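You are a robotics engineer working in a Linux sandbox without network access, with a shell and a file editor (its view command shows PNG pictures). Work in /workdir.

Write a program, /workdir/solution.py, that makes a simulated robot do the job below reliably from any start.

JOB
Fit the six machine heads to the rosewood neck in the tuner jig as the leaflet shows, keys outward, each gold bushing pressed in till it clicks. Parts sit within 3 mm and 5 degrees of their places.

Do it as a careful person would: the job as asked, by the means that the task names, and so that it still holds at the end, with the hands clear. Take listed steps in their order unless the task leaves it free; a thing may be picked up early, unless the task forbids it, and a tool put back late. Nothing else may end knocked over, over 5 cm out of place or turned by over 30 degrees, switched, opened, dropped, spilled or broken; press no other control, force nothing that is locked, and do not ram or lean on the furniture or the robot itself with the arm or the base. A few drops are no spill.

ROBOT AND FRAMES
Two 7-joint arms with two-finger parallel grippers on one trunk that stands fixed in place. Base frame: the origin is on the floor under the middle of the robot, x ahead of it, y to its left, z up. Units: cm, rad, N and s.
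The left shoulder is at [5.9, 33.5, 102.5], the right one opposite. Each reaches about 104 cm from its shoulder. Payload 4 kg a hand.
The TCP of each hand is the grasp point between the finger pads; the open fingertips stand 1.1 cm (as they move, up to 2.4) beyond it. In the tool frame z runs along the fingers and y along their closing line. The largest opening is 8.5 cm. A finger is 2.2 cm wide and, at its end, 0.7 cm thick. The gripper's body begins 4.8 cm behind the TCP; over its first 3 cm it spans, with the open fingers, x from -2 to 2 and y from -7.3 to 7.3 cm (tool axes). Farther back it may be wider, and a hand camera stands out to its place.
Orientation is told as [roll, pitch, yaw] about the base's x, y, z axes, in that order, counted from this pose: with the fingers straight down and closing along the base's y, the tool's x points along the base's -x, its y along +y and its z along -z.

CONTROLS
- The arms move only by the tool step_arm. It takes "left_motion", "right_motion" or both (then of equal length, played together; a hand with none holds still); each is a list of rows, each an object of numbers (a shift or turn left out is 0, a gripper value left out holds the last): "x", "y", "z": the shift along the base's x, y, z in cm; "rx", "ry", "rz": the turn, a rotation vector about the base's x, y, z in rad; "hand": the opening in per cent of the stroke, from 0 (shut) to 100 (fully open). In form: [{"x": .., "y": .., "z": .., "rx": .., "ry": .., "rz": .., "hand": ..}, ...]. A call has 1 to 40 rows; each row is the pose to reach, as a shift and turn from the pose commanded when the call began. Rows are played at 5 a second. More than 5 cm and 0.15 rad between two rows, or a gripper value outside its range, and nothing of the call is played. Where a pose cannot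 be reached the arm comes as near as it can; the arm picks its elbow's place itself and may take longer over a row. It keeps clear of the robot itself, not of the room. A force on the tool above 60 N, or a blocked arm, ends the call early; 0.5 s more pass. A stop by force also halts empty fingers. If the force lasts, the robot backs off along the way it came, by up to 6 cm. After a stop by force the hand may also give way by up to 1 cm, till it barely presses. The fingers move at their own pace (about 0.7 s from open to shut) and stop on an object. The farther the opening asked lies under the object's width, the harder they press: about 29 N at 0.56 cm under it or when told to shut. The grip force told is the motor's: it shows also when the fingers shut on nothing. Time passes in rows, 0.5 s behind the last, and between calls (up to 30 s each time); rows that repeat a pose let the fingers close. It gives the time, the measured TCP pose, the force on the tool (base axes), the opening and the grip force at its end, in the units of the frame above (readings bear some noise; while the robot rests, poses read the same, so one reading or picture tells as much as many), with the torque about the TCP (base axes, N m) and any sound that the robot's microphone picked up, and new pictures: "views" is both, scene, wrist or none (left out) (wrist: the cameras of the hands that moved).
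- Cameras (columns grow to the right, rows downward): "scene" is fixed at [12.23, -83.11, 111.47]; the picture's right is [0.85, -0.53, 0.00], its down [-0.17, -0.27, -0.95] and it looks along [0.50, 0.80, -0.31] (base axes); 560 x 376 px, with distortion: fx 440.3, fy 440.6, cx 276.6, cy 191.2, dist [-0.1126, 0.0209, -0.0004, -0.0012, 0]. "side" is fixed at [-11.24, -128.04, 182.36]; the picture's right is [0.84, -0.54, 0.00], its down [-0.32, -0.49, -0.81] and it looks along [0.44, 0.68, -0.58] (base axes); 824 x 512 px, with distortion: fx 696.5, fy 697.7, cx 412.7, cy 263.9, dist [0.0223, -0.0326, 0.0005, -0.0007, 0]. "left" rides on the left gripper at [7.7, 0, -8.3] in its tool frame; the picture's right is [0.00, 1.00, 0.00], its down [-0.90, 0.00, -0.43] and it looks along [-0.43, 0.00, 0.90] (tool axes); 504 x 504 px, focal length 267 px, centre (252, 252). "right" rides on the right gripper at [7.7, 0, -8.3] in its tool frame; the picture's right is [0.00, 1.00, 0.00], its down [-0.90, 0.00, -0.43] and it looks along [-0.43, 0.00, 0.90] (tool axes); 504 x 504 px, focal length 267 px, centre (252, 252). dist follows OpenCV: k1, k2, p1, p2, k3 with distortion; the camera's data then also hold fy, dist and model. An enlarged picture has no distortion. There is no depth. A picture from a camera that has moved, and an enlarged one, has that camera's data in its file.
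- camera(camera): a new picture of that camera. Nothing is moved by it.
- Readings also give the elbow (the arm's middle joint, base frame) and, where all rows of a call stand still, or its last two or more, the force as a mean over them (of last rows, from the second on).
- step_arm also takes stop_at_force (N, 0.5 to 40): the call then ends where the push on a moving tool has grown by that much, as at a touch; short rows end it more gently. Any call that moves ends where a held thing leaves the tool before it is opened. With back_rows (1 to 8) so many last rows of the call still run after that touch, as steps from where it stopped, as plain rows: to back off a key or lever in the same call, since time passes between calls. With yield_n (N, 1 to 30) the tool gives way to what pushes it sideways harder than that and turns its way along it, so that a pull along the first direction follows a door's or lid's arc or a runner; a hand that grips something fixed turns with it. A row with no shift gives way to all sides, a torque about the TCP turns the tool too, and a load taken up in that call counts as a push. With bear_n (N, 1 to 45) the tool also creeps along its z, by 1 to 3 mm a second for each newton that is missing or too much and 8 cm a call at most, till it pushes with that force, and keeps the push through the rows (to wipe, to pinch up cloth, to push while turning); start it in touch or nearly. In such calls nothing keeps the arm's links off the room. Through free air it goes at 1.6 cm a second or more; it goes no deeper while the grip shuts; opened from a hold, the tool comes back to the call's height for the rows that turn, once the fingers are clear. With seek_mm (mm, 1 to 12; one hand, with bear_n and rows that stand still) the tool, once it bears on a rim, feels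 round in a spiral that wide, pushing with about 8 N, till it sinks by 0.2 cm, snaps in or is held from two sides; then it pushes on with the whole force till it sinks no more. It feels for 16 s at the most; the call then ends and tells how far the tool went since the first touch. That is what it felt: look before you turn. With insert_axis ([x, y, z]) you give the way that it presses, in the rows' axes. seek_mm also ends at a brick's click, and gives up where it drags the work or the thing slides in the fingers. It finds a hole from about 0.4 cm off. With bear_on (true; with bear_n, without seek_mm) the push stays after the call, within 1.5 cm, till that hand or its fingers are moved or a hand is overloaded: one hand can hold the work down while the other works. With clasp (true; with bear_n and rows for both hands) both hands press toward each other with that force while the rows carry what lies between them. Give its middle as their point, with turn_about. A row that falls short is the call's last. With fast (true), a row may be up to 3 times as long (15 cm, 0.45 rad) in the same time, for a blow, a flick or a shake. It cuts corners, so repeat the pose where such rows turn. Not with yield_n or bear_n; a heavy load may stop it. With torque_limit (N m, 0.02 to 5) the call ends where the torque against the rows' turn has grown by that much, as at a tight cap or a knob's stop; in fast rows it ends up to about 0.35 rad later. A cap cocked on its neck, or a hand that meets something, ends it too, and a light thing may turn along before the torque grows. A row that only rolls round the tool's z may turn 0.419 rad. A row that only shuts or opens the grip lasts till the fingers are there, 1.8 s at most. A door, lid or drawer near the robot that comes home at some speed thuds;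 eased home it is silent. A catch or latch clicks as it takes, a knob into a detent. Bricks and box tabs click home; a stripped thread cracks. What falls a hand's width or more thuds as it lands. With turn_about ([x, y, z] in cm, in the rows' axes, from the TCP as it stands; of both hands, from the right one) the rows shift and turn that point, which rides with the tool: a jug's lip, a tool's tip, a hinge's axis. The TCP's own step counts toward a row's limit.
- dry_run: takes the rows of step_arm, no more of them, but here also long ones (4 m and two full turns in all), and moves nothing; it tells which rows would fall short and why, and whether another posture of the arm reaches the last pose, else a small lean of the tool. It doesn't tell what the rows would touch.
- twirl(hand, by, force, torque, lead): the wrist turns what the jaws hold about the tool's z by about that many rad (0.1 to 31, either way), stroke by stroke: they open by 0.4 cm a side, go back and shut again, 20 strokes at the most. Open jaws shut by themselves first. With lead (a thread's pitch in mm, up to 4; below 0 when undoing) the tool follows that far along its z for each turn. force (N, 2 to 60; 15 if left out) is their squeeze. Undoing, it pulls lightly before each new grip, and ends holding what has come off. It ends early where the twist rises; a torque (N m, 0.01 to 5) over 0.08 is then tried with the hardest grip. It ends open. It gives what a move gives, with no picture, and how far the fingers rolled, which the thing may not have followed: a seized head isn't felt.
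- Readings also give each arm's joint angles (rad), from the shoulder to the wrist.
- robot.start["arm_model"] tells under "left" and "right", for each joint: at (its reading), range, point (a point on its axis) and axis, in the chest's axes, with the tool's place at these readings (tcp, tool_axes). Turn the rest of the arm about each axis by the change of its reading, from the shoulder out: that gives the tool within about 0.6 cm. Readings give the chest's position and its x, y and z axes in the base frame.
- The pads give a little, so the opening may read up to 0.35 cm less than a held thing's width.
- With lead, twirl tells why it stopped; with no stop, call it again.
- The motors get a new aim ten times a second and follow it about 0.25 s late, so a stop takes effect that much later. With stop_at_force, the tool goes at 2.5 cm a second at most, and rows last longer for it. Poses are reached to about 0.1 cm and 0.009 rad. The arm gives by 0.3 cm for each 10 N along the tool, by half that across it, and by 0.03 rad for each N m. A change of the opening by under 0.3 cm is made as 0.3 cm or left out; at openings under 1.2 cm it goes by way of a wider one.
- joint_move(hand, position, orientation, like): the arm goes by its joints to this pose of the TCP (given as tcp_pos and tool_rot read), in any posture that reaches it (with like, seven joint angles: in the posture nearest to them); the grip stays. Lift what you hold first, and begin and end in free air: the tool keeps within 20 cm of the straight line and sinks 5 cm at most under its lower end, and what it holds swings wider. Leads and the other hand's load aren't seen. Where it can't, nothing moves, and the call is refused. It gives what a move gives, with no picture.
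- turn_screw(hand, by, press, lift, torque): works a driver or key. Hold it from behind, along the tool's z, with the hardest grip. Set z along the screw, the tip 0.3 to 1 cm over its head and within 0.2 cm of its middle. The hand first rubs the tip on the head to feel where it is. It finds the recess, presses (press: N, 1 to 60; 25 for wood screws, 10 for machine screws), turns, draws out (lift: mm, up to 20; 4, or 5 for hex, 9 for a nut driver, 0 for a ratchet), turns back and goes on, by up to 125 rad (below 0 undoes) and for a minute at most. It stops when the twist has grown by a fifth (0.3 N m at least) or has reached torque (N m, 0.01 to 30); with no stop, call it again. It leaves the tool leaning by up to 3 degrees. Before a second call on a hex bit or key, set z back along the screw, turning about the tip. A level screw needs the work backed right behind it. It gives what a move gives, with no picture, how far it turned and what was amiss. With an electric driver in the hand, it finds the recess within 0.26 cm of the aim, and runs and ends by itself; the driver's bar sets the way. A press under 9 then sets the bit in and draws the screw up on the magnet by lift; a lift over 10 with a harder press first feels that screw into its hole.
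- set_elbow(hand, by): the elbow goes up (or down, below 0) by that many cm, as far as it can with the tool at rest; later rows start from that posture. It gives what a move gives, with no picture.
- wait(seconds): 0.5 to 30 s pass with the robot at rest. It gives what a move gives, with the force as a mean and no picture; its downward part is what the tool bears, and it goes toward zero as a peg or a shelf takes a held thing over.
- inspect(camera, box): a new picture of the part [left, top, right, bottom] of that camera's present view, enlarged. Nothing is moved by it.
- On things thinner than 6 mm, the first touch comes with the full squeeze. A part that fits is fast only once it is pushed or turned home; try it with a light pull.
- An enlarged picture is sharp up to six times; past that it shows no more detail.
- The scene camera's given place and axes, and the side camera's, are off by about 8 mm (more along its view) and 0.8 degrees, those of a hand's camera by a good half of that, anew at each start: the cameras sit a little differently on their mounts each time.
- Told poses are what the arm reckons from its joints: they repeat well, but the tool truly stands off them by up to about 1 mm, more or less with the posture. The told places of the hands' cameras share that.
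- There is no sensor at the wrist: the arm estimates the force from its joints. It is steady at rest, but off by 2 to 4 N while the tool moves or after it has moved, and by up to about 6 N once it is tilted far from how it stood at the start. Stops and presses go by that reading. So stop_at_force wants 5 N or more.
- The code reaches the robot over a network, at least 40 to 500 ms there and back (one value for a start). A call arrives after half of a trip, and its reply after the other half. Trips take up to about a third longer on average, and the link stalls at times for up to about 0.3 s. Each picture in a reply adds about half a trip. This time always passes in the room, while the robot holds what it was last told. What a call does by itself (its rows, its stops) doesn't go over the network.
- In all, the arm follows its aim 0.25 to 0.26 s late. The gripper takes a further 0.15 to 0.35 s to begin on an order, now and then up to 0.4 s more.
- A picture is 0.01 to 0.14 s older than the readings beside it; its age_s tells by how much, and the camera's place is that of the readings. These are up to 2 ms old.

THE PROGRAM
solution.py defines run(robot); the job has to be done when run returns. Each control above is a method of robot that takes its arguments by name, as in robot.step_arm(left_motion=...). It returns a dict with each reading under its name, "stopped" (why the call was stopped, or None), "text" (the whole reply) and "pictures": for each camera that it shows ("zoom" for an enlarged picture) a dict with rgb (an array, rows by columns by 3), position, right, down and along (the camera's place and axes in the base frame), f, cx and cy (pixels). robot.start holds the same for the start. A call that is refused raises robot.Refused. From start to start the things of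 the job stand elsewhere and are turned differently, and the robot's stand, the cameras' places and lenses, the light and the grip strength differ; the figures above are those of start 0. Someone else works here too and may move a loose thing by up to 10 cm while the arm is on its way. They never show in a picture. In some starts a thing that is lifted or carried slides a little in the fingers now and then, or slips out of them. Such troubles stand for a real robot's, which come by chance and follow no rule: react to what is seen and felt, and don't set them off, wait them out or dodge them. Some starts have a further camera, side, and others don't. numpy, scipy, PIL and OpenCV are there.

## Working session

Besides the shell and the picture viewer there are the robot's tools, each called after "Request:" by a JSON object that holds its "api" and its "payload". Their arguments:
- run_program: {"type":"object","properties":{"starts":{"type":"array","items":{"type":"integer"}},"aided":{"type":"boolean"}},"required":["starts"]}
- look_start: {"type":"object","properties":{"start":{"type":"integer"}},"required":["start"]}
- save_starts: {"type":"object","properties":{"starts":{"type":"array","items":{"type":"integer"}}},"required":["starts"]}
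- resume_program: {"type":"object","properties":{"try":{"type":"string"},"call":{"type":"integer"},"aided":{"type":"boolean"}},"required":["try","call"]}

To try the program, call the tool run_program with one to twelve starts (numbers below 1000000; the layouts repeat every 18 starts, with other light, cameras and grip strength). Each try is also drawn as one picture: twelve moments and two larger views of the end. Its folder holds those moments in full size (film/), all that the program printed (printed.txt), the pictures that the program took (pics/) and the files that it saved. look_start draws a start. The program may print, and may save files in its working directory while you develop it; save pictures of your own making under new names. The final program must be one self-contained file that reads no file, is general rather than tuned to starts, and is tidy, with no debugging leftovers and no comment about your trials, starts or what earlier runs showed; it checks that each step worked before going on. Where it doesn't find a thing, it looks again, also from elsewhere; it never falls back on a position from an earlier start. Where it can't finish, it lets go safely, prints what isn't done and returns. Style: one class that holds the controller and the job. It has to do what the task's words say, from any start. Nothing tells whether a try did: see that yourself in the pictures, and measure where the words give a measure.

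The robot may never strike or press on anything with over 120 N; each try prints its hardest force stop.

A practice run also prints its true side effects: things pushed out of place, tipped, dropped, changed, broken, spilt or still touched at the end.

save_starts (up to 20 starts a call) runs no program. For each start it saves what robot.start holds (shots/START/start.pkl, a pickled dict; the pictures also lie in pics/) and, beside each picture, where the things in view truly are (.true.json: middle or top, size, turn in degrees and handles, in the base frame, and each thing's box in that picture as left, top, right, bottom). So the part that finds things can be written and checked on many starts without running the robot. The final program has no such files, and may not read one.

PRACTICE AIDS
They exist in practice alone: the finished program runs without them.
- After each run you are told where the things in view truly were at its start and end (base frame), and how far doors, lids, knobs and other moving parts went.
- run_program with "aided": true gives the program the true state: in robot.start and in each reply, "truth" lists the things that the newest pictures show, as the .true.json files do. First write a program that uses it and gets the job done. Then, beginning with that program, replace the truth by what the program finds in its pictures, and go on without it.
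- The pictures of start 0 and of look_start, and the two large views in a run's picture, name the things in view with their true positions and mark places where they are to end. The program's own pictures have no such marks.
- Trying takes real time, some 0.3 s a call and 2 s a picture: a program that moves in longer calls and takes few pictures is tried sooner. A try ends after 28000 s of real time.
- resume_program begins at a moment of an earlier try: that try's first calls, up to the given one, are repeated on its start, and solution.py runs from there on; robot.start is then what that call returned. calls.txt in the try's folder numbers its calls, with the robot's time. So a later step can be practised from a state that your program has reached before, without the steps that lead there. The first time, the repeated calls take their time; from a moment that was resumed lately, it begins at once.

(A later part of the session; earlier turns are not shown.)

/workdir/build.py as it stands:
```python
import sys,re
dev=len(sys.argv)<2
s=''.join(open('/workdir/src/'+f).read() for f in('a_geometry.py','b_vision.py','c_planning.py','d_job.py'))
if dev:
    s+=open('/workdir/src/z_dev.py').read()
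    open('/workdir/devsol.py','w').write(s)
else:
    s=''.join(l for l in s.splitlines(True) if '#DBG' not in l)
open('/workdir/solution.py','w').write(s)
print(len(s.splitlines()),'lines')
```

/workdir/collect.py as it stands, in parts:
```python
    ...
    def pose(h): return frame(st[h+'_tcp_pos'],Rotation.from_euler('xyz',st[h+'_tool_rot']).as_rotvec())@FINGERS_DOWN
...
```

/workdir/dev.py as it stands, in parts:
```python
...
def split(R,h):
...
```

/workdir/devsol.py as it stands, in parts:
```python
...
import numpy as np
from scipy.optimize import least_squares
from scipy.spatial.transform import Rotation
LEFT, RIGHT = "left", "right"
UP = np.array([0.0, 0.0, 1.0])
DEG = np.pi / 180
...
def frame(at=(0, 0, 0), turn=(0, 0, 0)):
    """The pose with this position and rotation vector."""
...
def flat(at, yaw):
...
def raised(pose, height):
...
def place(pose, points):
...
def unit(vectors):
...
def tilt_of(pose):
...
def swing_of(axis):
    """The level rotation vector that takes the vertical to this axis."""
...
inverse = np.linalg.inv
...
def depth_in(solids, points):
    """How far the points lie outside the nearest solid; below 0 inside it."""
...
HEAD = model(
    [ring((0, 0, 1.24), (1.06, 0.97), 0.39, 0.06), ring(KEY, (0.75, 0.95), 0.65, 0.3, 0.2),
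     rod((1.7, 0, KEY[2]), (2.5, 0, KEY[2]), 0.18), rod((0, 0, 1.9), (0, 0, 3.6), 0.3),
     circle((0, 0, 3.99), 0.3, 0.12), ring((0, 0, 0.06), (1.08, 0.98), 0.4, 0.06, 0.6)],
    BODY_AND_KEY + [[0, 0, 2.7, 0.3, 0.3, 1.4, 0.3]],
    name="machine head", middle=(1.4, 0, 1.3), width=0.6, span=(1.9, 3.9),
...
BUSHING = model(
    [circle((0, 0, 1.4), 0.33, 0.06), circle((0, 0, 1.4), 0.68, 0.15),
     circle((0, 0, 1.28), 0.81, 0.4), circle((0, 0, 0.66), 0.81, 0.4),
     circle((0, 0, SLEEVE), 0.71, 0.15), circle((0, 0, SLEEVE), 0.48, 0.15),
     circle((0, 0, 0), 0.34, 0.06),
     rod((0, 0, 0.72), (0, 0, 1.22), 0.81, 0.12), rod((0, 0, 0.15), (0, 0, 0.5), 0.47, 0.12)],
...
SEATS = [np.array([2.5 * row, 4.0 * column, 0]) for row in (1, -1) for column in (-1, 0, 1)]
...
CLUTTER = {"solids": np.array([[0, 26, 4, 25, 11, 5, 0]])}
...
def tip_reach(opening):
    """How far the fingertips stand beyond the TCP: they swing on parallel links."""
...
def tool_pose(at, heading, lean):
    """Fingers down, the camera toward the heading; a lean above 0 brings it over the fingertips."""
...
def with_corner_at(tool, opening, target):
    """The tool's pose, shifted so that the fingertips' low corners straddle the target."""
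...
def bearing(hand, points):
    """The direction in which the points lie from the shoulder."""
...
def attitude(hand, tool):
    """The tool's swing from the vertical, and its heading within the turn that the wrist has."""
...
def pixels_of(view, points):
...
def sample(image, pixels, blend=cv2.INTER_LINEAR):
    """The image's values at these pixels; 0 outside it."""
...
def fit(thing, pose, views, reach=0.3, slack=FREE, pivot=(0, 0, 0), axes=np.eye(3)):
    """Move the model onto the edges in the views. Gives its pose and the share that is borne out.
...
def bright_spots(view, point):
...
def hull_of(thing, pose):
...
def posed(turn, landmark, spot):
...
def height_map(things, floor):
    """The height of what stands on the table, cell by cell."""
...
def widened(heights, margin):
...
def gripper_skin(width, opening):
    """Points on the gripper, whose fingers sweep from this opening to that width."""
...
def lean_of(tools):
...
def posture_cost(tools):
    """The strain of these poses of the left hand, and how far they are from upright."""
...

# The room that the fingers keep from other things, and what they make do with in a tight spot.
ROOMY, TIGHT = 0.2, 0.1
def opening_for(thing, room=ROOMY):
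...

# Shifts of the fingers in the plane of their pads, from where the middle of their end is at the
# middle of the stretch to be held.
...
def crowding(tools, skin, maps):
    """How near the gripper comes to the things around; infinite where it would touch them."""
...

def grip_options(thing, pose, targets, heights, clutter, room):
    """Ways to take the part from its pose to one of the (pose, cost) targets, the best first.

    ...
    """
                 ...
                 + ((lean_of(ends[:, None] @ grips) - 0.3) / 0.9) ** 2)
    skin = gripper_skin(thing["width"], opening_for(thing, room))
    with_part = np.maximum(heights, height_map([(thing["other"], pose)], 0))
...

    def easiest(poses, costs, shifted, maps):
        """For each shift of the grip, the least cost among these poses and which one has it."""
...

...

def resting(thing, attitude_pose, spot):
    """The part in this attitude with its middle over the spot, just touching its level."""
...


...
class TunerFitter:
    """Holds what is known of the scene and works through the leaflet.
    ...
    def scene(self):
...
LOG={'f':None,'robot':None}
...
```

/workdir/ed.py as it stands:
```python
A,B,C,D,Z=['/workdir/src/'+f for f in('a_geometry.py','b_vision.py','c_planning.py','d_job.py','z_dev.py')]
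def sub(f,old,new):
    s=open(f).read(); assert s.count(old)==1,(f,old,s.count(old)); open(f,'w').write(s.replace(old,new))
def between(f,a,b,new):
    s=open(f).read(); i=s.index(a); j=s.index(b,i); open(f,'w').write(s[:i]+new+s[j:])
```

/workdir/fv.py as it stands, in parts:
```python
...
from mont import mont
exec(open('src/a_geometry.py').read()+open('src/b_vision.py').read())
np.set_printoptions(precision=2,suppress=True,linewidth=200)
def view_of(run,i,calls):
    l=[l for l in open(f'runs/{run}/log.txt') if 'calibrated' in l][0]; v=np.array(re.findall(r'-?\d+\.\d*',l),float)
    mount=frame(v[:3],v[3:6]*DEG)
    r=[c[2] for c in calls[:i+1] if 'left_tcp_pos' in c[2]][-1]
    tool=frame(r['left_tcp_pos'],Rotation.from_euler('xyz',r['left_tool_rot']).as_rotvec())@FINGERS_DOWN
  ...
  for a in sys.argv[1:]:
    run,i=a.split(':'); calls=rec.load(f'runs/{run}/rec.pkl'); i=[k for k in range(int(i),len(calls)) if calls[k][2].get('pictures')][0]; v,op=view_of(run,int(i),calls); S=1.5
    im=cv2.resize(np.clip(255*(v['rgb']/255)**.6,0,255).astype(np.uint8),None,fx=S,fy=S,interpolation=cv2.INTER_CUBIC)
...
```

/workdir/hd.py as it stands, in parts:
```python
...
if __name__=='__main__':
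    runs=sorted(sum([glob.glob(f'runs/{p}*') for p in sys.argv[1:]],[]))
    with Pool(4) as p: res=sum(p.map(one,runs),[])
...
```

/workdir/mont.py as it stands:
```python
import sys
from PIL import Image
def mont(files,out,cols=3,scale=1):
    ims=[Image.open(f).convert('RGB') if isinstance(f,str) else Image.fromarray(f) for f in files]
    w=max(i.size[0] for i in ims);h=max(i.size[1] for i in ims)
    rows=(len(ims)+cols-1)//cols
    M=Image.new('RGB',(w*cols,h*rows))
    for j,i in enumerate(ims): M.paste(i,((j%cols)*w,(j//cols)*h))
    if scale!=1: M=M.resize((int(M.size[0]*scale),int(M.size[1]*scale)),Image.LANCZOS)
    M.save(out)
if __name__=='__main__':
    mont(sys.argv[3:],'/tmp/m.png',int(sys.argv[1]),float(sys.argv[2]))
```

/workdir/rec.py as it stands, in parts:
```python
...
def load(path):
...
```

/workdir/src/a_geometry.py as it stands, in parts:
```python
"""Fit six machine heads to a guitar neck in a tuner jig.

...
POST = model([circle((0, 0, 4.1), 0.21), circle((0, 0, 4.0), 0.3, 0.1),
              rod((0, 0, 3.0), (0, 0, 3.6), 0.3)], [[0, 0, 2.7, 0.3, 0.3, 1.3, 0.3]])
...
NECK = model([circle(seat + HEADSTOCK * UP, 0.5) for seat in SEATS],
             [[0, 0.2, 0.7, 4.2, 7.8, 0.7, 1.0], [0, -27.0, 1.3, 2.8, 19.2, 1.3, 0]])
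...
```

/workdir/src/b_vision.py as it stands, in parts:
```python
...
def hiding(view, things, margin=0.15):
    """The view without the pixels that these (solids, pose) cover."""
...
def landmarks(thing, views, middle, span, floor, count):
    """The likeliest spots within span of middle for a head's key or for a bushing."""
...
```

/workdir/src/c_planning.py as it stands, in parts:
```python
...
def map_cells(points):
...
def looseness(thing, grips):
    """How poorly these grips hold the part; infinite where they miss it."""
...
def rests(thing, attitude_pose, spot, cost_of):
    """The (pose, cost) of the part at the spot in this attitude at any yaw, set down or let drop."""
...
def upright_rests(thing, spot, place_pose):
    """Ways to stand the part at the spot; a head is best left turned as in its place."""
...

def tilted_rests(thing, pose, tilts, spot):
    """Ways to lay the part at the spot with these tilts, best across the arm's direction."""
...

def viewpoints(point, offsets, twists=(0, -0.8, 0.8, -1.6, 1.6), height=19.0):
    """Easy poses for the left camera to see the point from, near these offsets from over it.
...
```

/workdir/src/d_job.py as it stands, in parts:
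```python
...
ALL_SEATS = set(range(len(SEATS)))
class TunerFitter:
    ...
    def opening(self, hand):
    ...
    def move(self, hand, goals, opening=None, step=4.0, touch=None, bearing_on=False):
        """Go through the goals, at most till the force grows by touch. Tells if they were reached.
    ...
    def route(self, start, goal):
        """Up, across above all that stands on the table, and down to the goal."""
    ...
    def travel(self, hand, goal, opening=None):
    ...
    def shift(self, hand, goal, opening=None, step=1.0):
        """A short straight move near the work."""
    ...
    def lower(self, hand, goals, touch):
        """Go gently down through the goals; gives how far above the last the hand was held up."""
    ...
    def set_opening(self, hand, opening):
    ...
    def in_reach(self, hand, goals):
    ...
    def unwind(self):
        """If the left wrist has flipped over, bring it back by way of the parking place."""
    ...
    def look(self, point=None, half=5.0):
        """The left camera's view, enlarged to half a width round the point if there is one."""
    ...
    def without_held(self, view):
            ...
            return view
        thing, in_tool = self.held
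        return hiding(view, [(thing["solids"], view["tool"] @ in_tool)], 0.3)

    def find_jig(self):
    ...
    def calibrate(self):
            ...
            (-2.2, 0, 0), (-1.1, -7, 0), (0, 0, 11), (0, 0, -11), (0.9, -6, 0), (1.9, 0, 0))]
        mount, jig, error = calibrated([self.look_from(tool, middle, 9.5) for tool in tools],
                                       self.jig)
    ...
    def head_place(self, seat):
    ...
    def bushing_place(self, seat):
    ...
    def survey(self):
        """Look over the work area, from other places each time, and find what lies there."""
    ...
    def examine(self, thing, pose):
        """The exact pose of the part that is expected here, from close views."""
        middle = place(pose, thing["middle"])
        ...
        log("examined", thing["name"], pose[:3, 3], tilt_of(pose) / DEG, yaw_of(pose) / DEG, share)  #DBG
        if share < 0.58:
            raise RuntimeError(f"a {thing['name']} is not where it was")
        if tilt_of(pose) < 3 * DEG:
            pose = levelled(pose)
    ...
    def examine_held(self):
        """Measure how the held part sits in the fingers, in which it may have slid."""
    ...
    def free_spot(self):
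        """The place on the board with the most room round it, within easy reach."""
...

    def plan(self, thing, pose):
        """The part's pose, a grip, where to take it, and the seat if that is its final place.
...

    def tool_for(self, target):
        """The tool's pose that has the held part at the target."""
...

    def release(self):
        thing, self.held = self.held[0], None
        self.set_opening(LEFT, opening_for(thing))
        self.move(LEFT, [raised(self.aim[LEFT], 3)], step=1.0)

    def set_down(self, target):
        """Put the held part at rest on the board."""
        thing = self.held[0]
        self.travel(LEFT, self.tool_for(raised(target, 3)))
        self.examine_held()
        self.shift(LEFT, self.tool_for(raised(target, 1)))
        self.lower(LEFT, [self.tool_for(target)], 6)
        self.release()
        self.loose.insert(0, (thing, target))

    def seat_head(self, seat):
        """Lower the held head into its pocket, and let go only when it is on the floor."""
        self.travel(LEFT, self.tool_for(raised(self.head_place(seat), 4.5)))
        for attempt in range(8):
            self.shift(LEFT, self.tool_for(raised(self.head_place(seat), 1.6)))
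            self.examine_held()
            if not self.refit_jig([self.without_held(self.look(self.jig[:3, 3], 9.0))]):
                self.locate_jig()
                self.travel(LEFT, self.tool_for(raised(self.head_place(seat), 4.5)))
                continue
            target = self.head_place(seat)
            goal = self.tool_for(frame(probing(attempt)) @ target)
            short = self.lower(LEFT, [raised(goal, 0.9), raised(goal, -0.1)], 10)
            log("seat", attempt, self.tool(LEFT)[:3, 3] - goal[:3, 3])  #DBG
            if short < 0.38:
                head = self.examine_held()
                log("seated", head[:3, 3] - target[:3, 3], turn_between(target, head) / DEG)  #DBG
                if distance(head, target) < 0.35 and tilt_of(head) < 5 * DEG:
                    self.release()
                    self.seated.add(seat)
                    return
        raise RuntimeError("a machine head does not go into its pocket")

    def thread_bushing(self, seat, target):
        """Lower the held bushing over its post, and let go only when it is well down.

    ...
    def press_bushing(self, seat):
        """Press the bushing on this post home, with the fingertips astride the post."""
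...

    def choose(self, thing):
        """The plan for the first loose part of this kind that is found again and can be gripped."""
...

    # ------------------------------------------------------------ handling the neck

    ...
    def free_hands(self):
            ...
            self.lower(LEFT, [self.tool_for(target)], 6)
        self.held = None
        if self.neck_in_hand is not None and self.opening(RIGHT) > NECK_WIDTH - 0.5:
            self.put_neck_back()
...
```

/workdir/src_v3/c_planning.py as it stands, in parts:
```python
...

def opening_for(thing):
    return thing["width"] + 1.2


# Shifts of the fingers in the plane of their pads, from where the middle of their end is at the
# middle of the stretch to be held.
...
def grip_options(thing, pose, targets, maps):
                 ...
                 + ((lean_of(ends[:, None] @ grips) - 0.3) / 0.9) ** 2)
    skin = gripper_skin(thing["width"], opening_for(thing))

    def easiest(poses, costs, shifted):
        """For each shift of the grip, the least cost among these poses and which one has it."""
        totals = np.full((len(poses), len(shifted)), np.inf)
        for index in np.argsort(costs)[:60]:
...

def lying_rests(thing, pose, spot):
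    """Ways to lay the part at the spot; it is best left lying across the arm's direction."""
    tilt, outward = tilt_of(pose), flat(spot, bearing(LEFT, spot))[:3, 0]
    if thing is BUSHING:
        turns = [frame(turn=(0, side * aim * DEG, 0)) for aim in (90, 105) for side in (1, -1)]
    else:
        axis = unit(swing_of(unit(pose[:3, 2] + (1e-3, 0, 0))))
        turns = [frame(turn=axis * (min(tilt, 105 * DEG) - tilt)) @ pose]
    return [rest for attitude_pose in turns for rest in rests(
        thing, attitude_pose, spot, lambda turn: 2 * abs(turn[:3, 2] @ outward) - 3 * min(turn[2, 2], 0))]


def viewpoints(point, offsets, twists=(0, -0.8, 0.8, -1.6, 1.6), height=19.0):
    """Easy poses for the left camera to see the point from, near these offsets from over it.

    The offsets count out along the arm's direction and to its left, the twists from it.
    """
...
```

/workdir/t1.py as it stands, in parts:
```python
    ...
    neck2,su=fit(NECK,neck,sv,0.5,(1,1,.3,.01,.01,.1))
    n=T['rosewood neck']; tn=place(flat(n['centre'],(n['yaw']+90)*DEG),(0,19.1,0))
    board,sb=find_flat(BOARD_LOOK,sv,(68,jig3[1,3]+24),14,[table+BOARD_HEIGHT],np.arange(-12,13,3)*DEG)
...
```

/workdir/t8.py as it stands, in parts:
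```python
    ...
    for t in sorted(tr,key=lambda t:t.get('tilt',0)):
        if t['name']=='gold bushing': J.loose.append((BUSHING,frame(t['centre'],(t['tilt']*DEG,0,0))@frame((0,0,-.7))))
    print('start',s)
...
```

View /tmp/m.png

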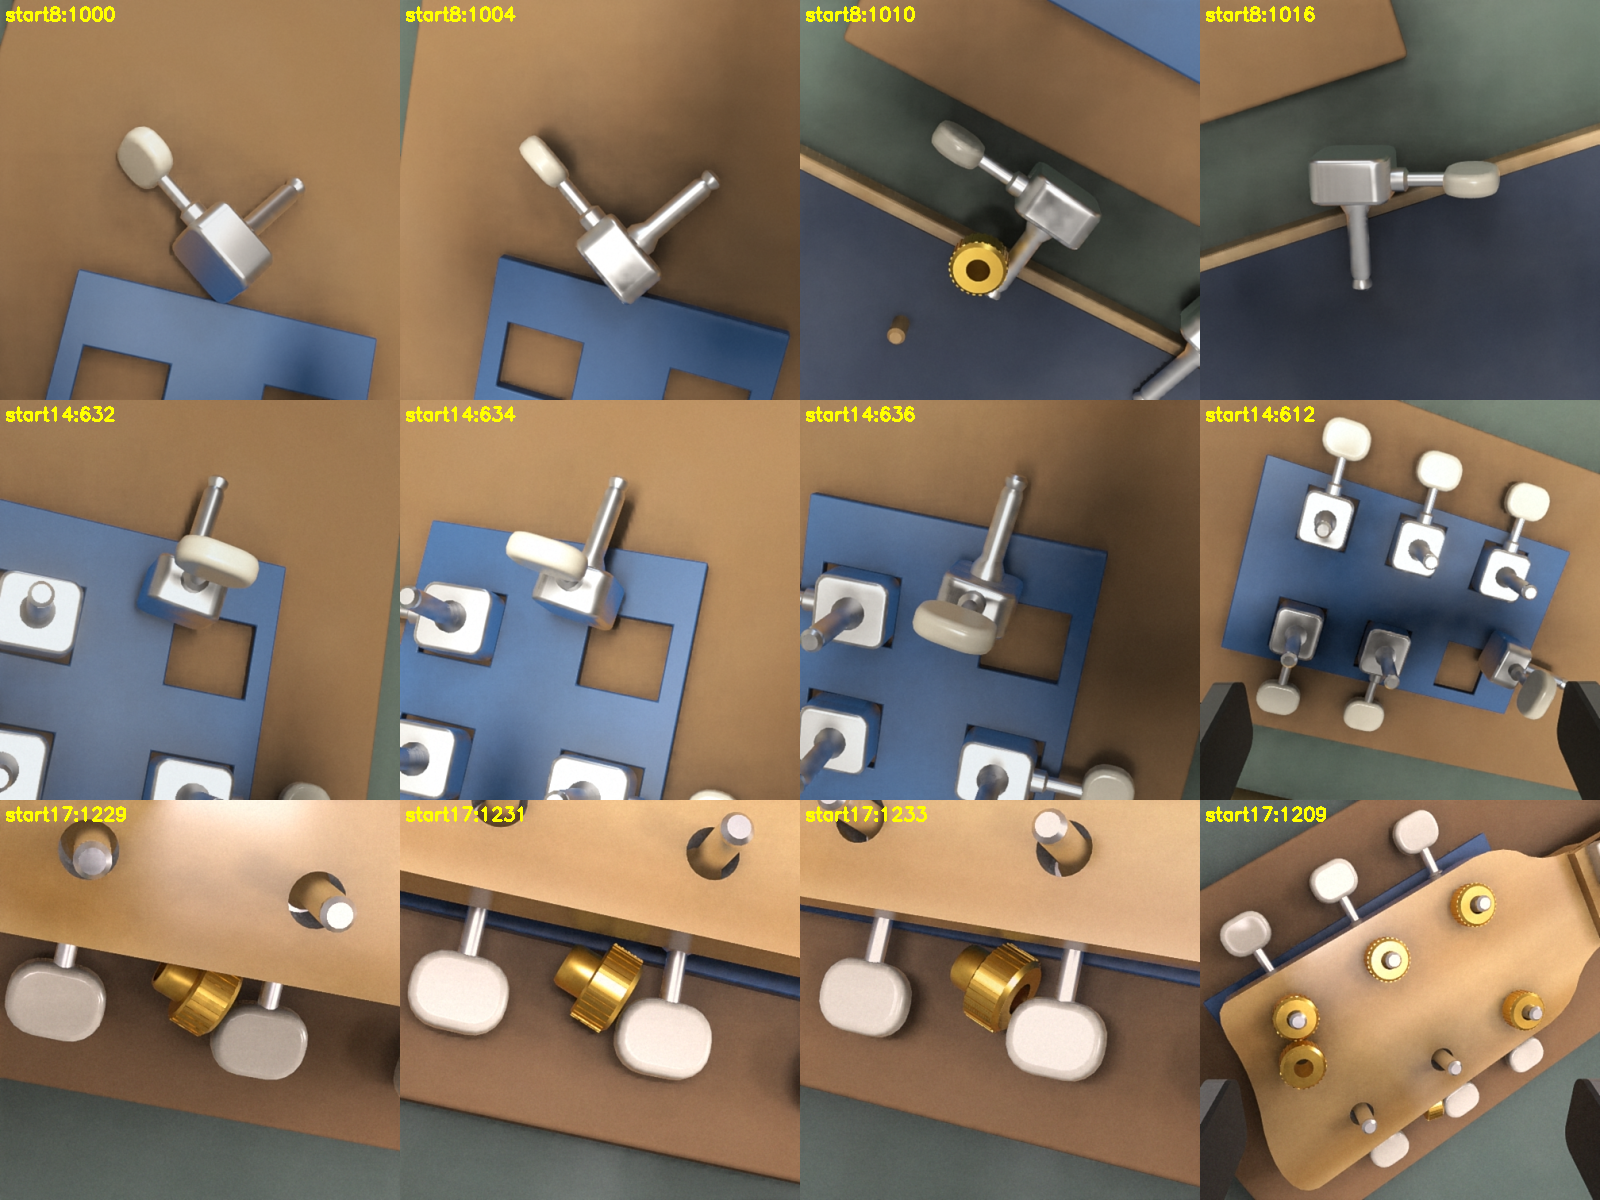

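```bash
cd /workdir; python3 - <<'E'
exec(open('/workdir/ed.py').read())
between(C,"# The room that the fingers keep","# Shifts of the fingers",'''def opening_for(thing):
    return thing["width"] + 1.2


''')
sub(C,"def grip_options(thing, pose, targets, heights, clutter, room):","def grip_options(thing, pose, targets, heights, near):")
between(C,'''    skin = gripper_skin(thing["width"], opening_for(thing, room))''',"    def easiest",'''    skin = gripper_skin(thing["width"], opening_for(thing))
    with_part = np.maximum(heights, height_map([(thing["other"], pose)], 0))
    start_maps, end_maps = ((widened(each, 0.2), near) for each in (with_part, heights))

''')
sub(C,"def resting(thing",'''def pinches_at(turn, cloud, cell=0.15):
    """Where fingers with these axes can close on the cloud: their end's middle, width and cost.

    A pinch holds if, well within the pads, the cloud is as thick as all that the fingers meet.
    """
    local = (cloud - cloud.mean(0)) @ turn
    corner = local.min(0) - 1.0
    columns, _, rows = ((local - corner) / cell).astype(int).T
    highs, lows = np.full((2, rows.max() + 8, columns.max() + 8), -np.inf)
    np.maximum.at(highs, (rows, columns), local[:, 1])
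    np.maximum.at(lows, (rows, columns), -local[:, 1])

    def within_pads(values, inset):
        values = np.maximum.accumulate(maximum_filter1d(values, 15 - 2 * inset, axis=1), axis=0)
        return np.pad(values, ((inset + 2, 1), (0, 0)), "edge")[1:len(values) + 1]

    high, low = within_pads(highs, -1), within_pads(lows, -1)
    rows, columns = np.nonzero((high + low > 0.5) & (high + low < 3.2))
    high, low = high[rows, columns], low[rows, columns]
    wobbles = np.array([high + low - within_pads(highs + lows, inset)[rows, columns]
                        for inset in (1, 2, 4)])
    ends = np.c_[corner[0] + (columns + 0.5) * cell, (high - low) / 2, corner[2] + rows * cell]
    holds = (wobbles[0] < 0.25) & (columns % 2 == 0)
    return (cloud.mean(0) + ends[holds] @ turn.T, (high + low)[holds],
            2 * np.minimum(wobbles[:, holds], 0.4).sum(0))


def pinch_options(thing, pose, heights, near):
    """Ways to pinch the part wherever there is room: (cost, tool's pose, width), the best first."""
    grid = np.mgrid[-1.2:4.2:0.1, -1.2:1.2:0.1, 0:4.2:0.1].reshape(3, -1).T
    cloud = place(pose, grid[np.abs(depth_in(thing["solids"], grid) + 0.06) < 0.07])
    turns = np.array([tool_pose(pose[:3, 3] + 2 * UP, heading, lean) @ frame(turn=(roll, 0, 0))
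                      for heading, lean, roll in DEG * np.array(list(itertools.product(
                          range(0, 360, 10), range(-20, 41, 10), range(-20, 21, 10))))])
    skin, maps = gripper_skin(0.5, 1.1), (widened(heights, 0.1), near)
    strains, options = posture_cost(turns), []
    for index in np.argsort(strains):
        if strains[index] >= min([option[0] for option in options], default=np.inf):
            break
        turn = turns[index][:3, :3]
        ends, widths, costs = pinches_at(turn, cloud)
        if len(ends):
            tools = np.array([posed(turn, tip_reach(width) * UP, end)
                              for end, width in zip(ends, widths)])
            skins = skin + np.sign(skin) * (0, 0.5, 0) * (widths[:, None, None] - 0.5)
            costs = costs + posture_cost(tools) + crowding(tools, skins, maps)
            options.append((costs.min(), tools[np.argmin(costs)], widths[np.argmin(costs)]))
    return sorted((each for each in options if each[0] < np.inf), key=lambda each: each[0])


def resting(thing''')
sub(A,"from scipy.optimize import least_squares","from scipy.ndimage import maximum_filter1d\nfrom scipy.optimize import least_squares")
E
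python3 build.py; cat > t12.py <<'E'
exec(open('/workdir/devsol.py').read())
import pickle,time,glob
class R: i=0
LOG['robot']=R; LOG['f']=sys.stdout
def state(run,call):
    f=max((f for f in glob.glob(f'runs/{run}/state_*.pkl') if int(f.split('_')[-1][:-4])<=call),key=lambda f:int(f.split('_')[-1][:-4]))
    st=pickle.load(open(f,'rb')); st['loose']=[({HEAD['name']:HEAD,BUSHING['name']:BUSHING}[n],p) for n,p in st['loose']]
    J=TunerFitter.__new__(TunerFitter); J.__dict__.update(st); J.in_reach=lambda *a:True; return J
def desc(t): return '%s %4d/%3d/%3d'%(t[:3,3],attitude(LEFT,t)[2]/DEG,lean_of(t)/DEG,np.arcsin(t[2,1])/DEG)
if __name__=='__main__':
  J=state('016_start8',1000)
  for k in range(4):
    if k==3:
        J=state('016_start17',1230); J.loose=[]; thing=BUSHING; pose=flat((68.26,-6.09,76.25),-114*DEG)@frame(turn=(0,88.4*DEG,0))
    else: thing,pose=J.loose.pop(0)
    H=height_map(J.scene(),J.table); t0=time.time(); o=pinch_options(thing,pose,H,widened(H,.7))
    print(pose[:3,3],tilt_of(pose)/DEG,len(o),time.time()-t0)
    for c,t,w in o[:3]: print('  ',round(c,2),desc(t),round(w,2),'tip in part',place(inverse(pose)@t,tip_reach(w)*UP),'closing',(inverse(pose)@t)[:3,1])
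    J.loose.append((thing,pose))
E
python3 t12.py
```

```text
1657 lines
[74.24 -5.85 76.6 ] 105.8327532428847 43 0.24309134483337402
   0.68 [73.63 -5.88 78.52]  -96/ 40/ -7 2.56 tip in part [0.54 0.55 1.48] closing [-0.84  0.    0.54]
   0.77 [73.58 -5.84 78.67]  -97/ 30/ -8 2.58 tip in part [0.33 0.37 1.2 ] closing [-0.85 -0.02  0.52]
   0.98 [72.93 -6.3  79.17]  -38/ 20/ -9 1.41 tip in part [0.04 0.5  0.66] closing [-0.02  0.11  0.99]
[73.71 13.04 74.75] 86.73134532894072 72 1.1212046146392822
   1.55 [77.78 13.26 78.14]  -10/ 10/  0 0.64 tip in part [ 4.46 -0.68  0.88] closing [-0.02 -0.06 -1.  ]
   1.66 [76.94 13.39 78.31]  -10/ 20/  0 0.62 tip in part [ 4.03 -0.99  0.9 ] closing [-0.02 -0.06 -1.  ]
   1.78 [77.49 13.33 78.31]    0/ 20/  0 0.69 tip in part [ 4.57 -0.95  1.07] closing [ 0.16 -0.05 -0.99]
[67.43 14.34 74.88] 86.36323921317022 147 0.7435438632965088
   0.53 [65.37 15.73 78.32]   -9/  0/  0 0.7 tip in part [2.48 0.38 0.93] closing [-0.05  0.08 -1.  ]
   0.56 [64.91 15.82 78.3 ]   -9/ 10/  0 0.71 tip in part [2.53 0.38 0.94] closing [-0.05  0.08 -1.  ]
   0.61 [65.56 15.71 78.13]  -10/-10/  0 0.71 tip in part [2.67 0.17 0.91] closing [-0.05  0.08 -1.  ]
[68.26 -6.09 76.25] 88.4 0 2.3436553478240967
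```

```bash
cd /workdir; python3 - <<'E'
exec(open('/workdir/ed.py').read())
sub(C,"costs = costs + posture_cost(tools) + crowding(tools, skins, maps)","costs = costs + 0.4 * widths + posture_cost(tools) + crowding(tools, skins, maps)")
sub(C,"def resting(thing",'''def drag_options(thing, pose, heights, near):
    """Ways to draw the part along under a corner of the shut fingers: (cost, first and last pose)."""
    hull = hull_of(thing, pose)
    top = hull[hull[:, 2] > hull[:, 2].max() - 0.15].mean(0)
    skin, maps = gripper_skin(0, 0), (widened(heights, 0.1), near)
    options = []
    for angle in np.arange(0, 360, 15) * DEG:
        way = flat((0, 0, 0), angle)[:3, 0]
        passed = hull + np.arange(0.5, 3.1, 0.5)[:, None, None] * way
        blocked = sample(heights, map_cells(passed), cv2.INTER_NEAREST) - passed[..., 2]
        firsts = np.array([with_corner_at(tool_pose(top, heading, lean), 0, top - 0.3 * way)
                           for heading in np.arange(0, 360, 15) * DEG
                           for lean in np.array([-25, -12, 12, 25]) * DEG])
        lasts = frame(2.5 * way) @ firsts
        costs = (100 * np.maximum(blocked, 0).mean() + posture_cost(firsts)
                 + crowding(firsts, skin, maps) + crowding(lasts, skin, maps))
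        options.append((costs.min(), firsts[np.argmin(costs)], lasts[np.argmin(costs)]))
    return sorted((each for each in options if each[0] < np.inf), key=lambda each: each[0])


def resting(thing''')
between(D,"    def plan(self","    def tool_for",'''    def maps(self):
        """The heights of the things around, and of what the hand had better not come near."""
        heights = height_map(self.scene(), self.table)
        clutter = height_map([(CLUTTER, self.board)], self.table)
        return heights, np.maximum(widened(heights, 0.7), clutter)

    def can_go(self, *tools):
        self.unwind()
        stops = [self.aim[LEFT], *tools]
        return self.in_reach(LEFT, [pose for start, goal in zip(stops, stops[1:])
                                    for pose in self.route(start, goal)])

    def plan(self, thing, pose):
        """The part's pose, a grip, where to take it, and the seat if that is its final place.

        A part that cannot go straight to its place is first stood on the board, or else laid
        there. Each such detour makes the next one less welcome. None if there is no way.
        """
        if thing is HEAD:
            seats = sorted(ALL_SEATS - self.seated)
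            places = [(self.head_place(seat), 1.0 * (SEATS[seat][0] < 0)) for seat in seats]
        else:
            seat = min(self.seated - self.pressed)
            places = [(self.bushing_place(seat) @ flat(lift * UP, spin * DEG), lift)
                      for lift in (0.4, 0.8, 1.2) for spin in range(0, 360, 15)]
            seats = [seat] * len(places)
        spot, maps = self.free_spot(), self.maps()
        stages = [places, upright_rests(thing, spot, places[0][0]), lying_rests(thing, pose, spot)]
        least, best = np.inf, None
        for stage, targets in enumerate(stages):
            detour = 4 * stage * (1 + self.detours)
            options = grip_options(thing, pose, targets, *maps) if detour < least else []
            for cost, start, grip, index in options:
                target = targets[index][0]
                log("option", stage, round(cost, 2), (start @ grip)[:3, 3], attitude(LEFT, start @ grip)[2] / DEG, lean_of(start @ grip) / DEG, "->", (target @ grip)[:3, 3], attitude(LEFT, target @ grip)[2] / DEG, lean_of(target @ grip) / DEG, looseness(thing, grip[None]), tilt_of(target) / DEG, targets[index][1])  #DBG
                if cost + detour < least and self.can_go(start @ grip, target @ grip):
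                    least = cost + detour
                    best = (start, grip, target, None if stage else seats[index])
        return best

    def pick(self, thing, pose, tool, opening):
        """Check from just above that the part is still there, and shut the fingers on it."""
        lowest = place(tool, gripper_skin(0, opening))[:, 2].min()
        self.travel(LEFT, raised(tool, max(self.table + 6.2 - lowest, 2)), opening)
        view = self.look(place(pose, thing["middle"]), 4.5)
        moved, share = fit(thing, pose, [view], 0.5, (0.5, 0.5, 0.02, 0.005, 0.005, 0.05))
        log("hover", moved[:3, 3] - pose[:3, 3], share)  #DBG
        if share < 0.35:
            raise RuntimeError(f"a {thing['name']} has been moved")
        moved = moved if share > 0.5 else pose
        pivot = np.mean(thing["span"]) * UP
        self.shift(LEFT, frame(place(moved, pivot) - place(pose, pivot)) @ tool)
        if self.set_opening(LEFT, 0) < 0.25:
            raise RuntimeError(f"the fingers did not close on a {thing['name']}")
        self.held = (thing, inverse(self.tool(LEFT)) @ moved)

''')
between(C,"def tilted_rests","def viewpoints",'''def lying_rests(thing, pose, spot):
    """Ways to lay the part at the spot; it is best left lying across the arm's direction."""
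    tilts, outward = np.array([90, 105]) * DEG, flat(spot, bearing(LEFT, spot))[:3, 0]
    if thing is BUSHING:
        turns = [frame(turn=(0, side * tilt, 0)) for tilt in tilts for side in (1, -1)]
    else:
        axis = unit(swing_of(unit(pose[:3, 2] + (1e-3, 0, 0))))
        turns = [frame(turn=axis * (tilt - tilt_of(pose))) @ pose for tilt in tilts]

    def cost_of(turn):
        return 2 * abs(turn[:3, 2] @ outward) - 3 * min(turn[2, 2], 0)

    return [rest for turn in turns for rest in rests(thing, turn, spot, cost_of)]


''')
between(D,"    def release(self):","    def seat_head",'''    def release(self):
        self.held = None
        self.set_opening(LEFT, self.opening(LEFT) + 1.2)
        self.move(LEFT, [raised(self.aim[LEFT], 3)], step=1.0)

    def set_down(self, target, measure=True):
        """Put the held part at rest on the board."""
        thing = self.held[0]
        self.travel(LEFT, self.tool_for(raised(target, 3)))
        if measure:
            self.examine_held()
        self.lower(LEFT, [self.tool_for(target)], 6)
        self.release()
        self.loose.insert(0, (thing, target))

    def put_aside(self):
        """Put the held part on the board as it hangs in the fingers."""
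        thing, in_tool = self.held
        pose = self.tool(LEFT) @ in_tool
        self.set_down(resting(thing, pose, self.free_spot()), measure=False)

    def dislodge(self, thing, pose):
        """Pinch a badly placed part anywhere and put it aside; failing that, drag it along."""
        maps = self.maps()
        for _, tool, width in pinch_options(thing, pose, *maps)[:8]:
            log("pinch", _, tool[:3, 3], attitude(LEFT, tool)[2] / DEG, lean_of(tool) / DEG, width)  #DBG
            if self.can_go(tool):
                self.pick(thing, pose, tool, width + 0.6)
                self.put_aside()
                return
        for _, first, last in drag_options(thing, pose, *maps):
            log("drag", _, first[:3, 3], attitude(LEFT, first)[2] / DEG, lean_of(first) / DEG, last[:3, 3])  #DBG
            if self.can_go(first, last):
                self.travel(LEFT, raised(first, 3), 0)
                self.lower(LEFT, [raised(first, -0.5)], 6)
                way = frame(last[:3, 3] - first[:3, 3])
                self.move(LEFT, [way @ self.aim[LEFT]], step=0.25, touch=12, bearing_on=True)
                self.move(LEFT, [raised(self.aim[LEFT], 3)], step=1.0)
                self.loose.append((thing, way @ pose))
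                return
        raise RuntimeError(f"there is no way to get at a {thing['name']}")

''')
between(D,"    def choose(self","    # ------------------------------------------------------------ handling the neck",'''    def next_loose(self, thing):
        """The exact pose of the first loose part of this kind that is found again."""
        if not any(other is thing for other, _ in self.loose):
            self.survey()
        while any(other is thing for other, _ in self.loose):
            pose = self.loose.pop([other is thing for other, _ in self.loose].index(True))[1]
            pose = self.examine(thing, pose)
            if pose is not None:
                self.just_surveyed = False
                return pose
            if not self.just_surveyed:
                break
        raise RuntimeError(f"a {thing['name']} was not found where it was thought to be")

    def bring(self, thing):
        """Take the next loose part of this kind one step nearer to its place."""
        pose = self.next_loose(thing)
        plan = self.plan(thing, pose)
        if plan is None:
            self.dislodge(thing, pose)
            return
        pose, grip, target, seat = plan
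        self.pick(thing, pose, pose @ grip, opening_for(thing))
        in_tool = self.held[1]
        off_centre = place(in_tool, np.mean(thing["span"]) * UP) * (0, 1, 0)
        self.held = (thing, frame(-off_centre) @ in_tool)
        self.detours = self.detours + 1 if seat is None else 0
        if seat is None:
            self.set_down(target)
        elif thing is HEAD:
            self.seat_head(seat)
        else:
            self.thread_bushing(seat, target)
            self.press_bushing(seat)

''')
sub(D,'''        """The exact pose of the part that is expected here, from close views."""''','''        """The exact pose of the part that is expected here, from close views; None if it is not."""''')
sub(D,'''        if share < 0.58:
            raise RuntimeError(f"a {thing['name']} is not where it was")
''','''        if share < 0.58:
            return None
''')
between(D,'''            thing, in_tool = self.held
            pose = self.tool(LEFT) @ in_tool
            target = resting(thing, levelled''',"        self.held = None\n        if self.neck_in_hand","            self.put_aside()\n")
E
python3 build.py; grep -n "def route" -A12 src/d_job.py | head -5; cat > bd.py <<'E'
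"""collect surveys for the bushing benchmark"""
import sys,glob,re,pickle,rec
from fv import *
out=[]
for d in sorted(sum([glob.glob(f'runs/{p}*') for p in sys.argv[1:]],[])):
    run=d[5:]; L=open(d+'/log.txt').read().splitlines(); calls=rec.load(d+'/rec.pkl'); seen=set()
    cal=np.array(re.findall(r'-?\d+\.\d*',[l for l in L if 'calibrated' in l][0]),float)
    for k,l in enumerate(L):
        if not re.match(r'\[\d+\] bushings',l): continue
        i=int(l[1:l.index(']')]); idx=[j for j in range(i-13,i+1) if calls[j][0]=='camera'][-7:]
        truth={}
        for j in idx:
            for t in calls[j][2].get('truth',[]):
                if 'centre' in t: truth[(t['name'],*np.round(t['centre'],0))]=t
        key=(frozenset(k_ for k_ in truth if k_[0][0] in 'gm'),int(calls[idx[0]-1][2]['left_tcp_pos'][0]))
        if key in seen: continue
        seen.add(key); vs=[]
        for j in idx:
            v,op=view_of(run,j,calls); v['rgb']=cv2.imencode('.png',calls[j][2]['pictures']['left']['rgb'])[1]; v['free']=cv2.imencode('.png',v['free'])[1]; vs.append(v)
        out.append(dict(run=run,i=i,views=vs,truth=list(truth.values()),jig=flat(cal[6:9],cal[9]*DEG)))
    print(run,len(out),flush=True)
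pickle.dump(out,open('surv_%s.pkl'%sys.argv[1],'wb'))
E
time python3 bd.py 014 | tail -1; python3 bd.py 015 | tail -1; python3 bd.py 016 | tail -1; ls -la surv*
```

```text
1702 lines
65:    def route(self, start, goal):
66-        """Up, across above all that stands on the table, and down to the goal."""
67-        level = self.table + 11
68-        lifted = [raised(pose, level - pose[2, 3]) for pose in (start, goal) if pose[2, 3] < level]
69-        return lifted + [goal]
014_start9 16
015_start8 14
016_start8 55
-rw-r--r-- 1 agent agent  40702209 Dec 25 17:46 surv_014.pkl
-rw-r--r-- 1 agent agent  34929386 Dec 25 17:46 surv_015.pkl
-rw-r--r-- 1 agent agent 141881964 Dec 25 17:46 surv_016.pkl
real	0m6.197s
user	0m5.933s
sys	0m0.350s
```

```bash
cd /workdir; cat > bb.py <<'E'
import pickle,sys,numpy as np,cv2
exec(open('src/a_geometry.py').read()+open('src/b_vision.py').read())
np.set_printoptions(precision=2,suppress=True,linewidth=200)
S=sum([pickle.load(open(f'surv_{p}.pkl','rb')) for p in('014','015','016')],[])
def unpack(s):
    views=[{**v,'rgb':cv2.GaussianBlur(cv2.imdecode(v['rgb'],1).astype(np.float32),(0,0),.7),'free':cv2.imdecode(v['free'],0)} for v in s['views']]
    jig=s['jig']; covers=[]; loose=[]; laid=False
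    for t in s['truth']:
        c=np.array(t['centre'])
        if t['name']=='machine head':
            covers.append((HEAD['solids'],flat(c,(t['yaw']+90)*DEG)@frame((-1.5,0,-2.05))) if t['tilt']<8 else (np.array([[0,0,0,2.2,2.2,.9,2.2]]),frame(c)))
        if t['name']=='rosewood neck': laid=c[2]>77
    heads=list(covers)
    for t in s['truth']:
        c=np.array(t['centre'])
        if t['name']=='gold bushing':
            if laid and min(np.linalg.norm(place(jig,p+2.8*UP)-c) for p in SEATS)<.5: covers.append((BUSHING['solids'],frame(c-.7*UP)))
            else: loose.append((c,t['tilt']))
    if laid: covers=covers[len(heads):]+[(POST['solids'],p) for _,p in heads]+[(HEAD['solids'][1:2],p) for _,p in heads]
    else:
        n=[t for t in s['truth'] if t['name']=='rosewood neck'][0]; covers.append((NECK['solids'],flat(n['centre'],(n['yaw']+90)*DEG)@frame((0,19.1,-1.3))))
    return views,covers,loose,laid
def bench(fn,margin=.25,show=True):
    bad=0;tot=0;gaps=[]
    for s in S:
        views,covers,loose,laid=unpack(s); jig=s['jig']
        found=fn([hiding(v,covers,margin) for v in views],(jig[0,3]-7,jig[1,3]+13),(24,32),74.0,len(loose)+4)
        hit=[[np.linalg.norm((p-c)*(1,1,.6))<1.3 for p,_ in found] for c,_ in loose]
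        false=[(p.round(0),round(float(sc),2)) for k,(p,sc) in enumerate(found) if not any(np.linalg.norm((p-c)*(1,1,.6))<2 for c,_ in loose)]
        for (c,t),h in zip(loose,hit):
            tot+=1; sc=found[h.index(True)][1] if any(h) else 0; f=false[0][1] if false else 0; gaps.append(sc-f)
            if sc<=f+.03:
                bad+=1
                if show: print(s['run'],s['i'],laid,c,t,'score %.2f'%sc,'false',false[:2])
    print('bad',bad,'of',tot,'gap quantiles',np.quantile(gaps,[.02,.05,.2,.5]))
if __name__=='__main__':
    bench(lambda *a:landmarks(BUSHING,*a))
E
time python3 bb.py
```

```text
014_start10 35 False [61.2 23.3 74.7] 0 score 0.26 false [(array([50., 53., 74.]), 0.23), (array([50., 52., 74.]), 0.21)]
014_start7 35 False [61.  18.8 74.7] 0 score 0.26 false [(array([50., 31., 74.]), 0.26), (array([50., 48., 74.]), 0.25)]
015_start12 37 False [60.1 13.8 74.7] 0 score 0.25 false [(array([49., 42., 74.]), 0.28), (array([49., 41., 75.]), 0.25)]
015_start2 37 False [58.9 14.4 74.7] 0 score 0.38 false [(array([50., 28., 75.]), 0.37), (array([49., 30., 74.]), 0.35)]
016_start14 130 False [82.3 12.8 75.6] 0 score 0.36 false [(array([49., 21., 74.]), 0.33), (array([49., 22., 74.]), 0.33)]
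016_start14 398 False [82.3 12.8 75.6] 0 score 0.36 false [(array([49., 21., 74.]), 0.33), (array([49., 23., 74.]), 0.32)]
016_start17 559 True [74.2 -3.5 78.8] 0 score 0.00 false [(array([76., -4., 75.]), 0.2), (array([70., -1., 78.]), 0.2)]
016_start17 652 True [74.  -3.6 78.8] 0 score 0.00 false [(array([70., -1., 78.]), 0.22), (array([76., -2., 78.]), 0.19)]
016_start17 741 True [73.9 -3.5 78.8] 0 score 0.00 false [(array([70., -1., 78.]), 0.23), (array([77., -3., 76.]), 0.2)]
016_start17 776 True [68.  -6.7 76.1] 88 score 0.18 false [(array([77., -4., 76.]), 0.22), (array([70., -1., 78.]), 0.2)]
016_start17 776 True [73.9 -3.5 78.8] 0 score 0.00 false [(array([77., -4., 76.]), 0.22), (array([70., -1., 78.]), 0.2)]
016_start17 823 True [68.  -6.7 76.1] 88 score 0.24 false [(array([70., -1., 78.]), 0.22), (array([ 71., -11.,  74.]), 0.18)]
016_start17 823 True [73.9 -3.5 78.8] 0 score 0.00 false [(array([70., -1., 78.]), 0.22), (array([ 71., -11.,  74.]), 0.18)]
016_start17 852 True [68.  -6.7 76.1] 88 score 0.00 false [(array([70., -1., 78.]), 0.22), (array([77., -3., 76.]), 0.2)]
016_start17 852 True [73.9 -3.5 78.8] 0 score 0.00 false [(array([70., -1., 78.]), 0.22), (array([77., -3., 76.]), 0.2)]
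016_start17 899 True [68.  -6.7 76.1] 88 score 0.17 false [(array([77., -4., 76.]), 0.21), (array([70., -1., 78.]), 0.2)]
016_start17 899 True [73.9 -3.5 78.8] 0 score 0.00 false [(array([77., -4., 76.]), 0.21), (array([70., -1., 78.]), 0.2)]
016_start8 74 False [74.9 16.1 75.6] 0 score 0.00 false [(array([50., 27., 74.]), 0.27), (array([50., 26., 74.]), 0.26)]
016_start8 109 False [74.9 16.1 75.6] 0 score 0.00 false [(array([49., 34., 74.]), 0.27), (array([50., 33., 75.]), 0.26)]
016_start8 165 False [74.9 16.1 75.6] 3 score 0.00 false [(array([50., 43., 75.]), 0.27), (array([50., 34., 74.]), 0.26)]
016_start8 202 False [74.9 16.1 75.6] 3 score 0.00 false [(array([50., 34., 74.]), 0.25), (array([50., 32., 74.]), 0.25)]
016_start8 240 False [74.9 16.1 75.6] 3 score 0.00 false [(array([49., 34., 74.]), 0.26), (array([50., 33., 75.]), 0.26)]
016_start8 274 False [74.9 16.1 75.6] 3 score 0.00 false [(array([50., 44., 74.]), 0.27), (array([50., 34., 74.]), 0.26)]
016_start8 310 False [74.9 16.  75.6] 4 score 0.00 false [(array([50., 27., 74.]), 0.24), (array([50., 26., 74.]), 0.24)]
016_start8 345 False [74.9 16.  75.6] 4 score 0.00 false [(array([49., 34., 74.]), 0.26), (array([50., 38., 74.]), 0.26)]
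016_start8 387 False [74.9 16.1 75.6] 0 score 0.00 false [(array([50., 44., 74.]), 0.27), (array([50., 34., 74.]), 0.26)]
016_start8 449 False [74.9 16.1 75.6] 0 score 0.00 false [(array([50., 34., 74.]), 0.25), (array([50., 33., 74.]), 0.24)]
016_start8 503 False [74.9 16.1 75.6] 0 score 0.00 false [(array([49., 34., 74.]), 0.27), (array([50., 33., 75.]), 0.26)]
016_start8 544 False [74.9 16.1 75.6] 0 score 0.00 false [(array([50., 43., 75.]), 0.27), (array([50., 28., 74.]), 0.26)]
016_start8 585 False [74.9 16.1 75.6] 0 score 0.00 false [(array([50., 34., 74.]), 0.26), (array([50., 33., 74.]), 0.25)]
016_start8 709 False [74.9 16.1 75.6] 0 score 0.00 false [(array([50., 26., 74.]), 0.24), (array([50., 27., 74.]), 0.24)]
bad 31 of 438 gap quantiles [-0.26 -0.07  0.13  0.2 ]
real	0m38.141s
user	0m57.434s
sys	0m3.005s
```

```bash
cd /workdir; cat > bb2.py <<'E'
exec(open('/workdir/bb.py').read().rsplit("if __name__",1)[0])
from mont import mont
ims=[]
for run,i,k in (('016_start17',776,1),('016_start17',776,0),('014_start3',None,1)):
    s=[s for s in S if s['run']==run and (i is None or s['i']==i)][-1]; views,covers,loose,laid=unpack(s); v=hiding(views[k],covers,.25)
    u,w=pixels_of(v,s['jig'][:3,3]+2*UP).astype(int); sl=np.s_[max(w-110,0):max(w-110,0)+220,max(u-110,0):max(u-110,0)+220]
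    r,g,b=np.moveaxis(v['rgb'],2,0); sat=(np.minimum(r,g)-b)/(g+20)
    for im in (v['rgb'],np.dstack([sat*330]*3),v['rgb']*(.4+.6*v['free'][...,None]),np.dstack([128+300*bright_spots(v,s['jig'][:3,3])]*3)):
        ims.append(cv2.resize(np.clip(im[sl],0,255).astype(np.uint8),(380,380),interpolation=cv2.INTER_CUBIC))
mont(ims,'/tmp/m.png',4,1)
E
python3 bb2.py
```

```text
(no output)
```

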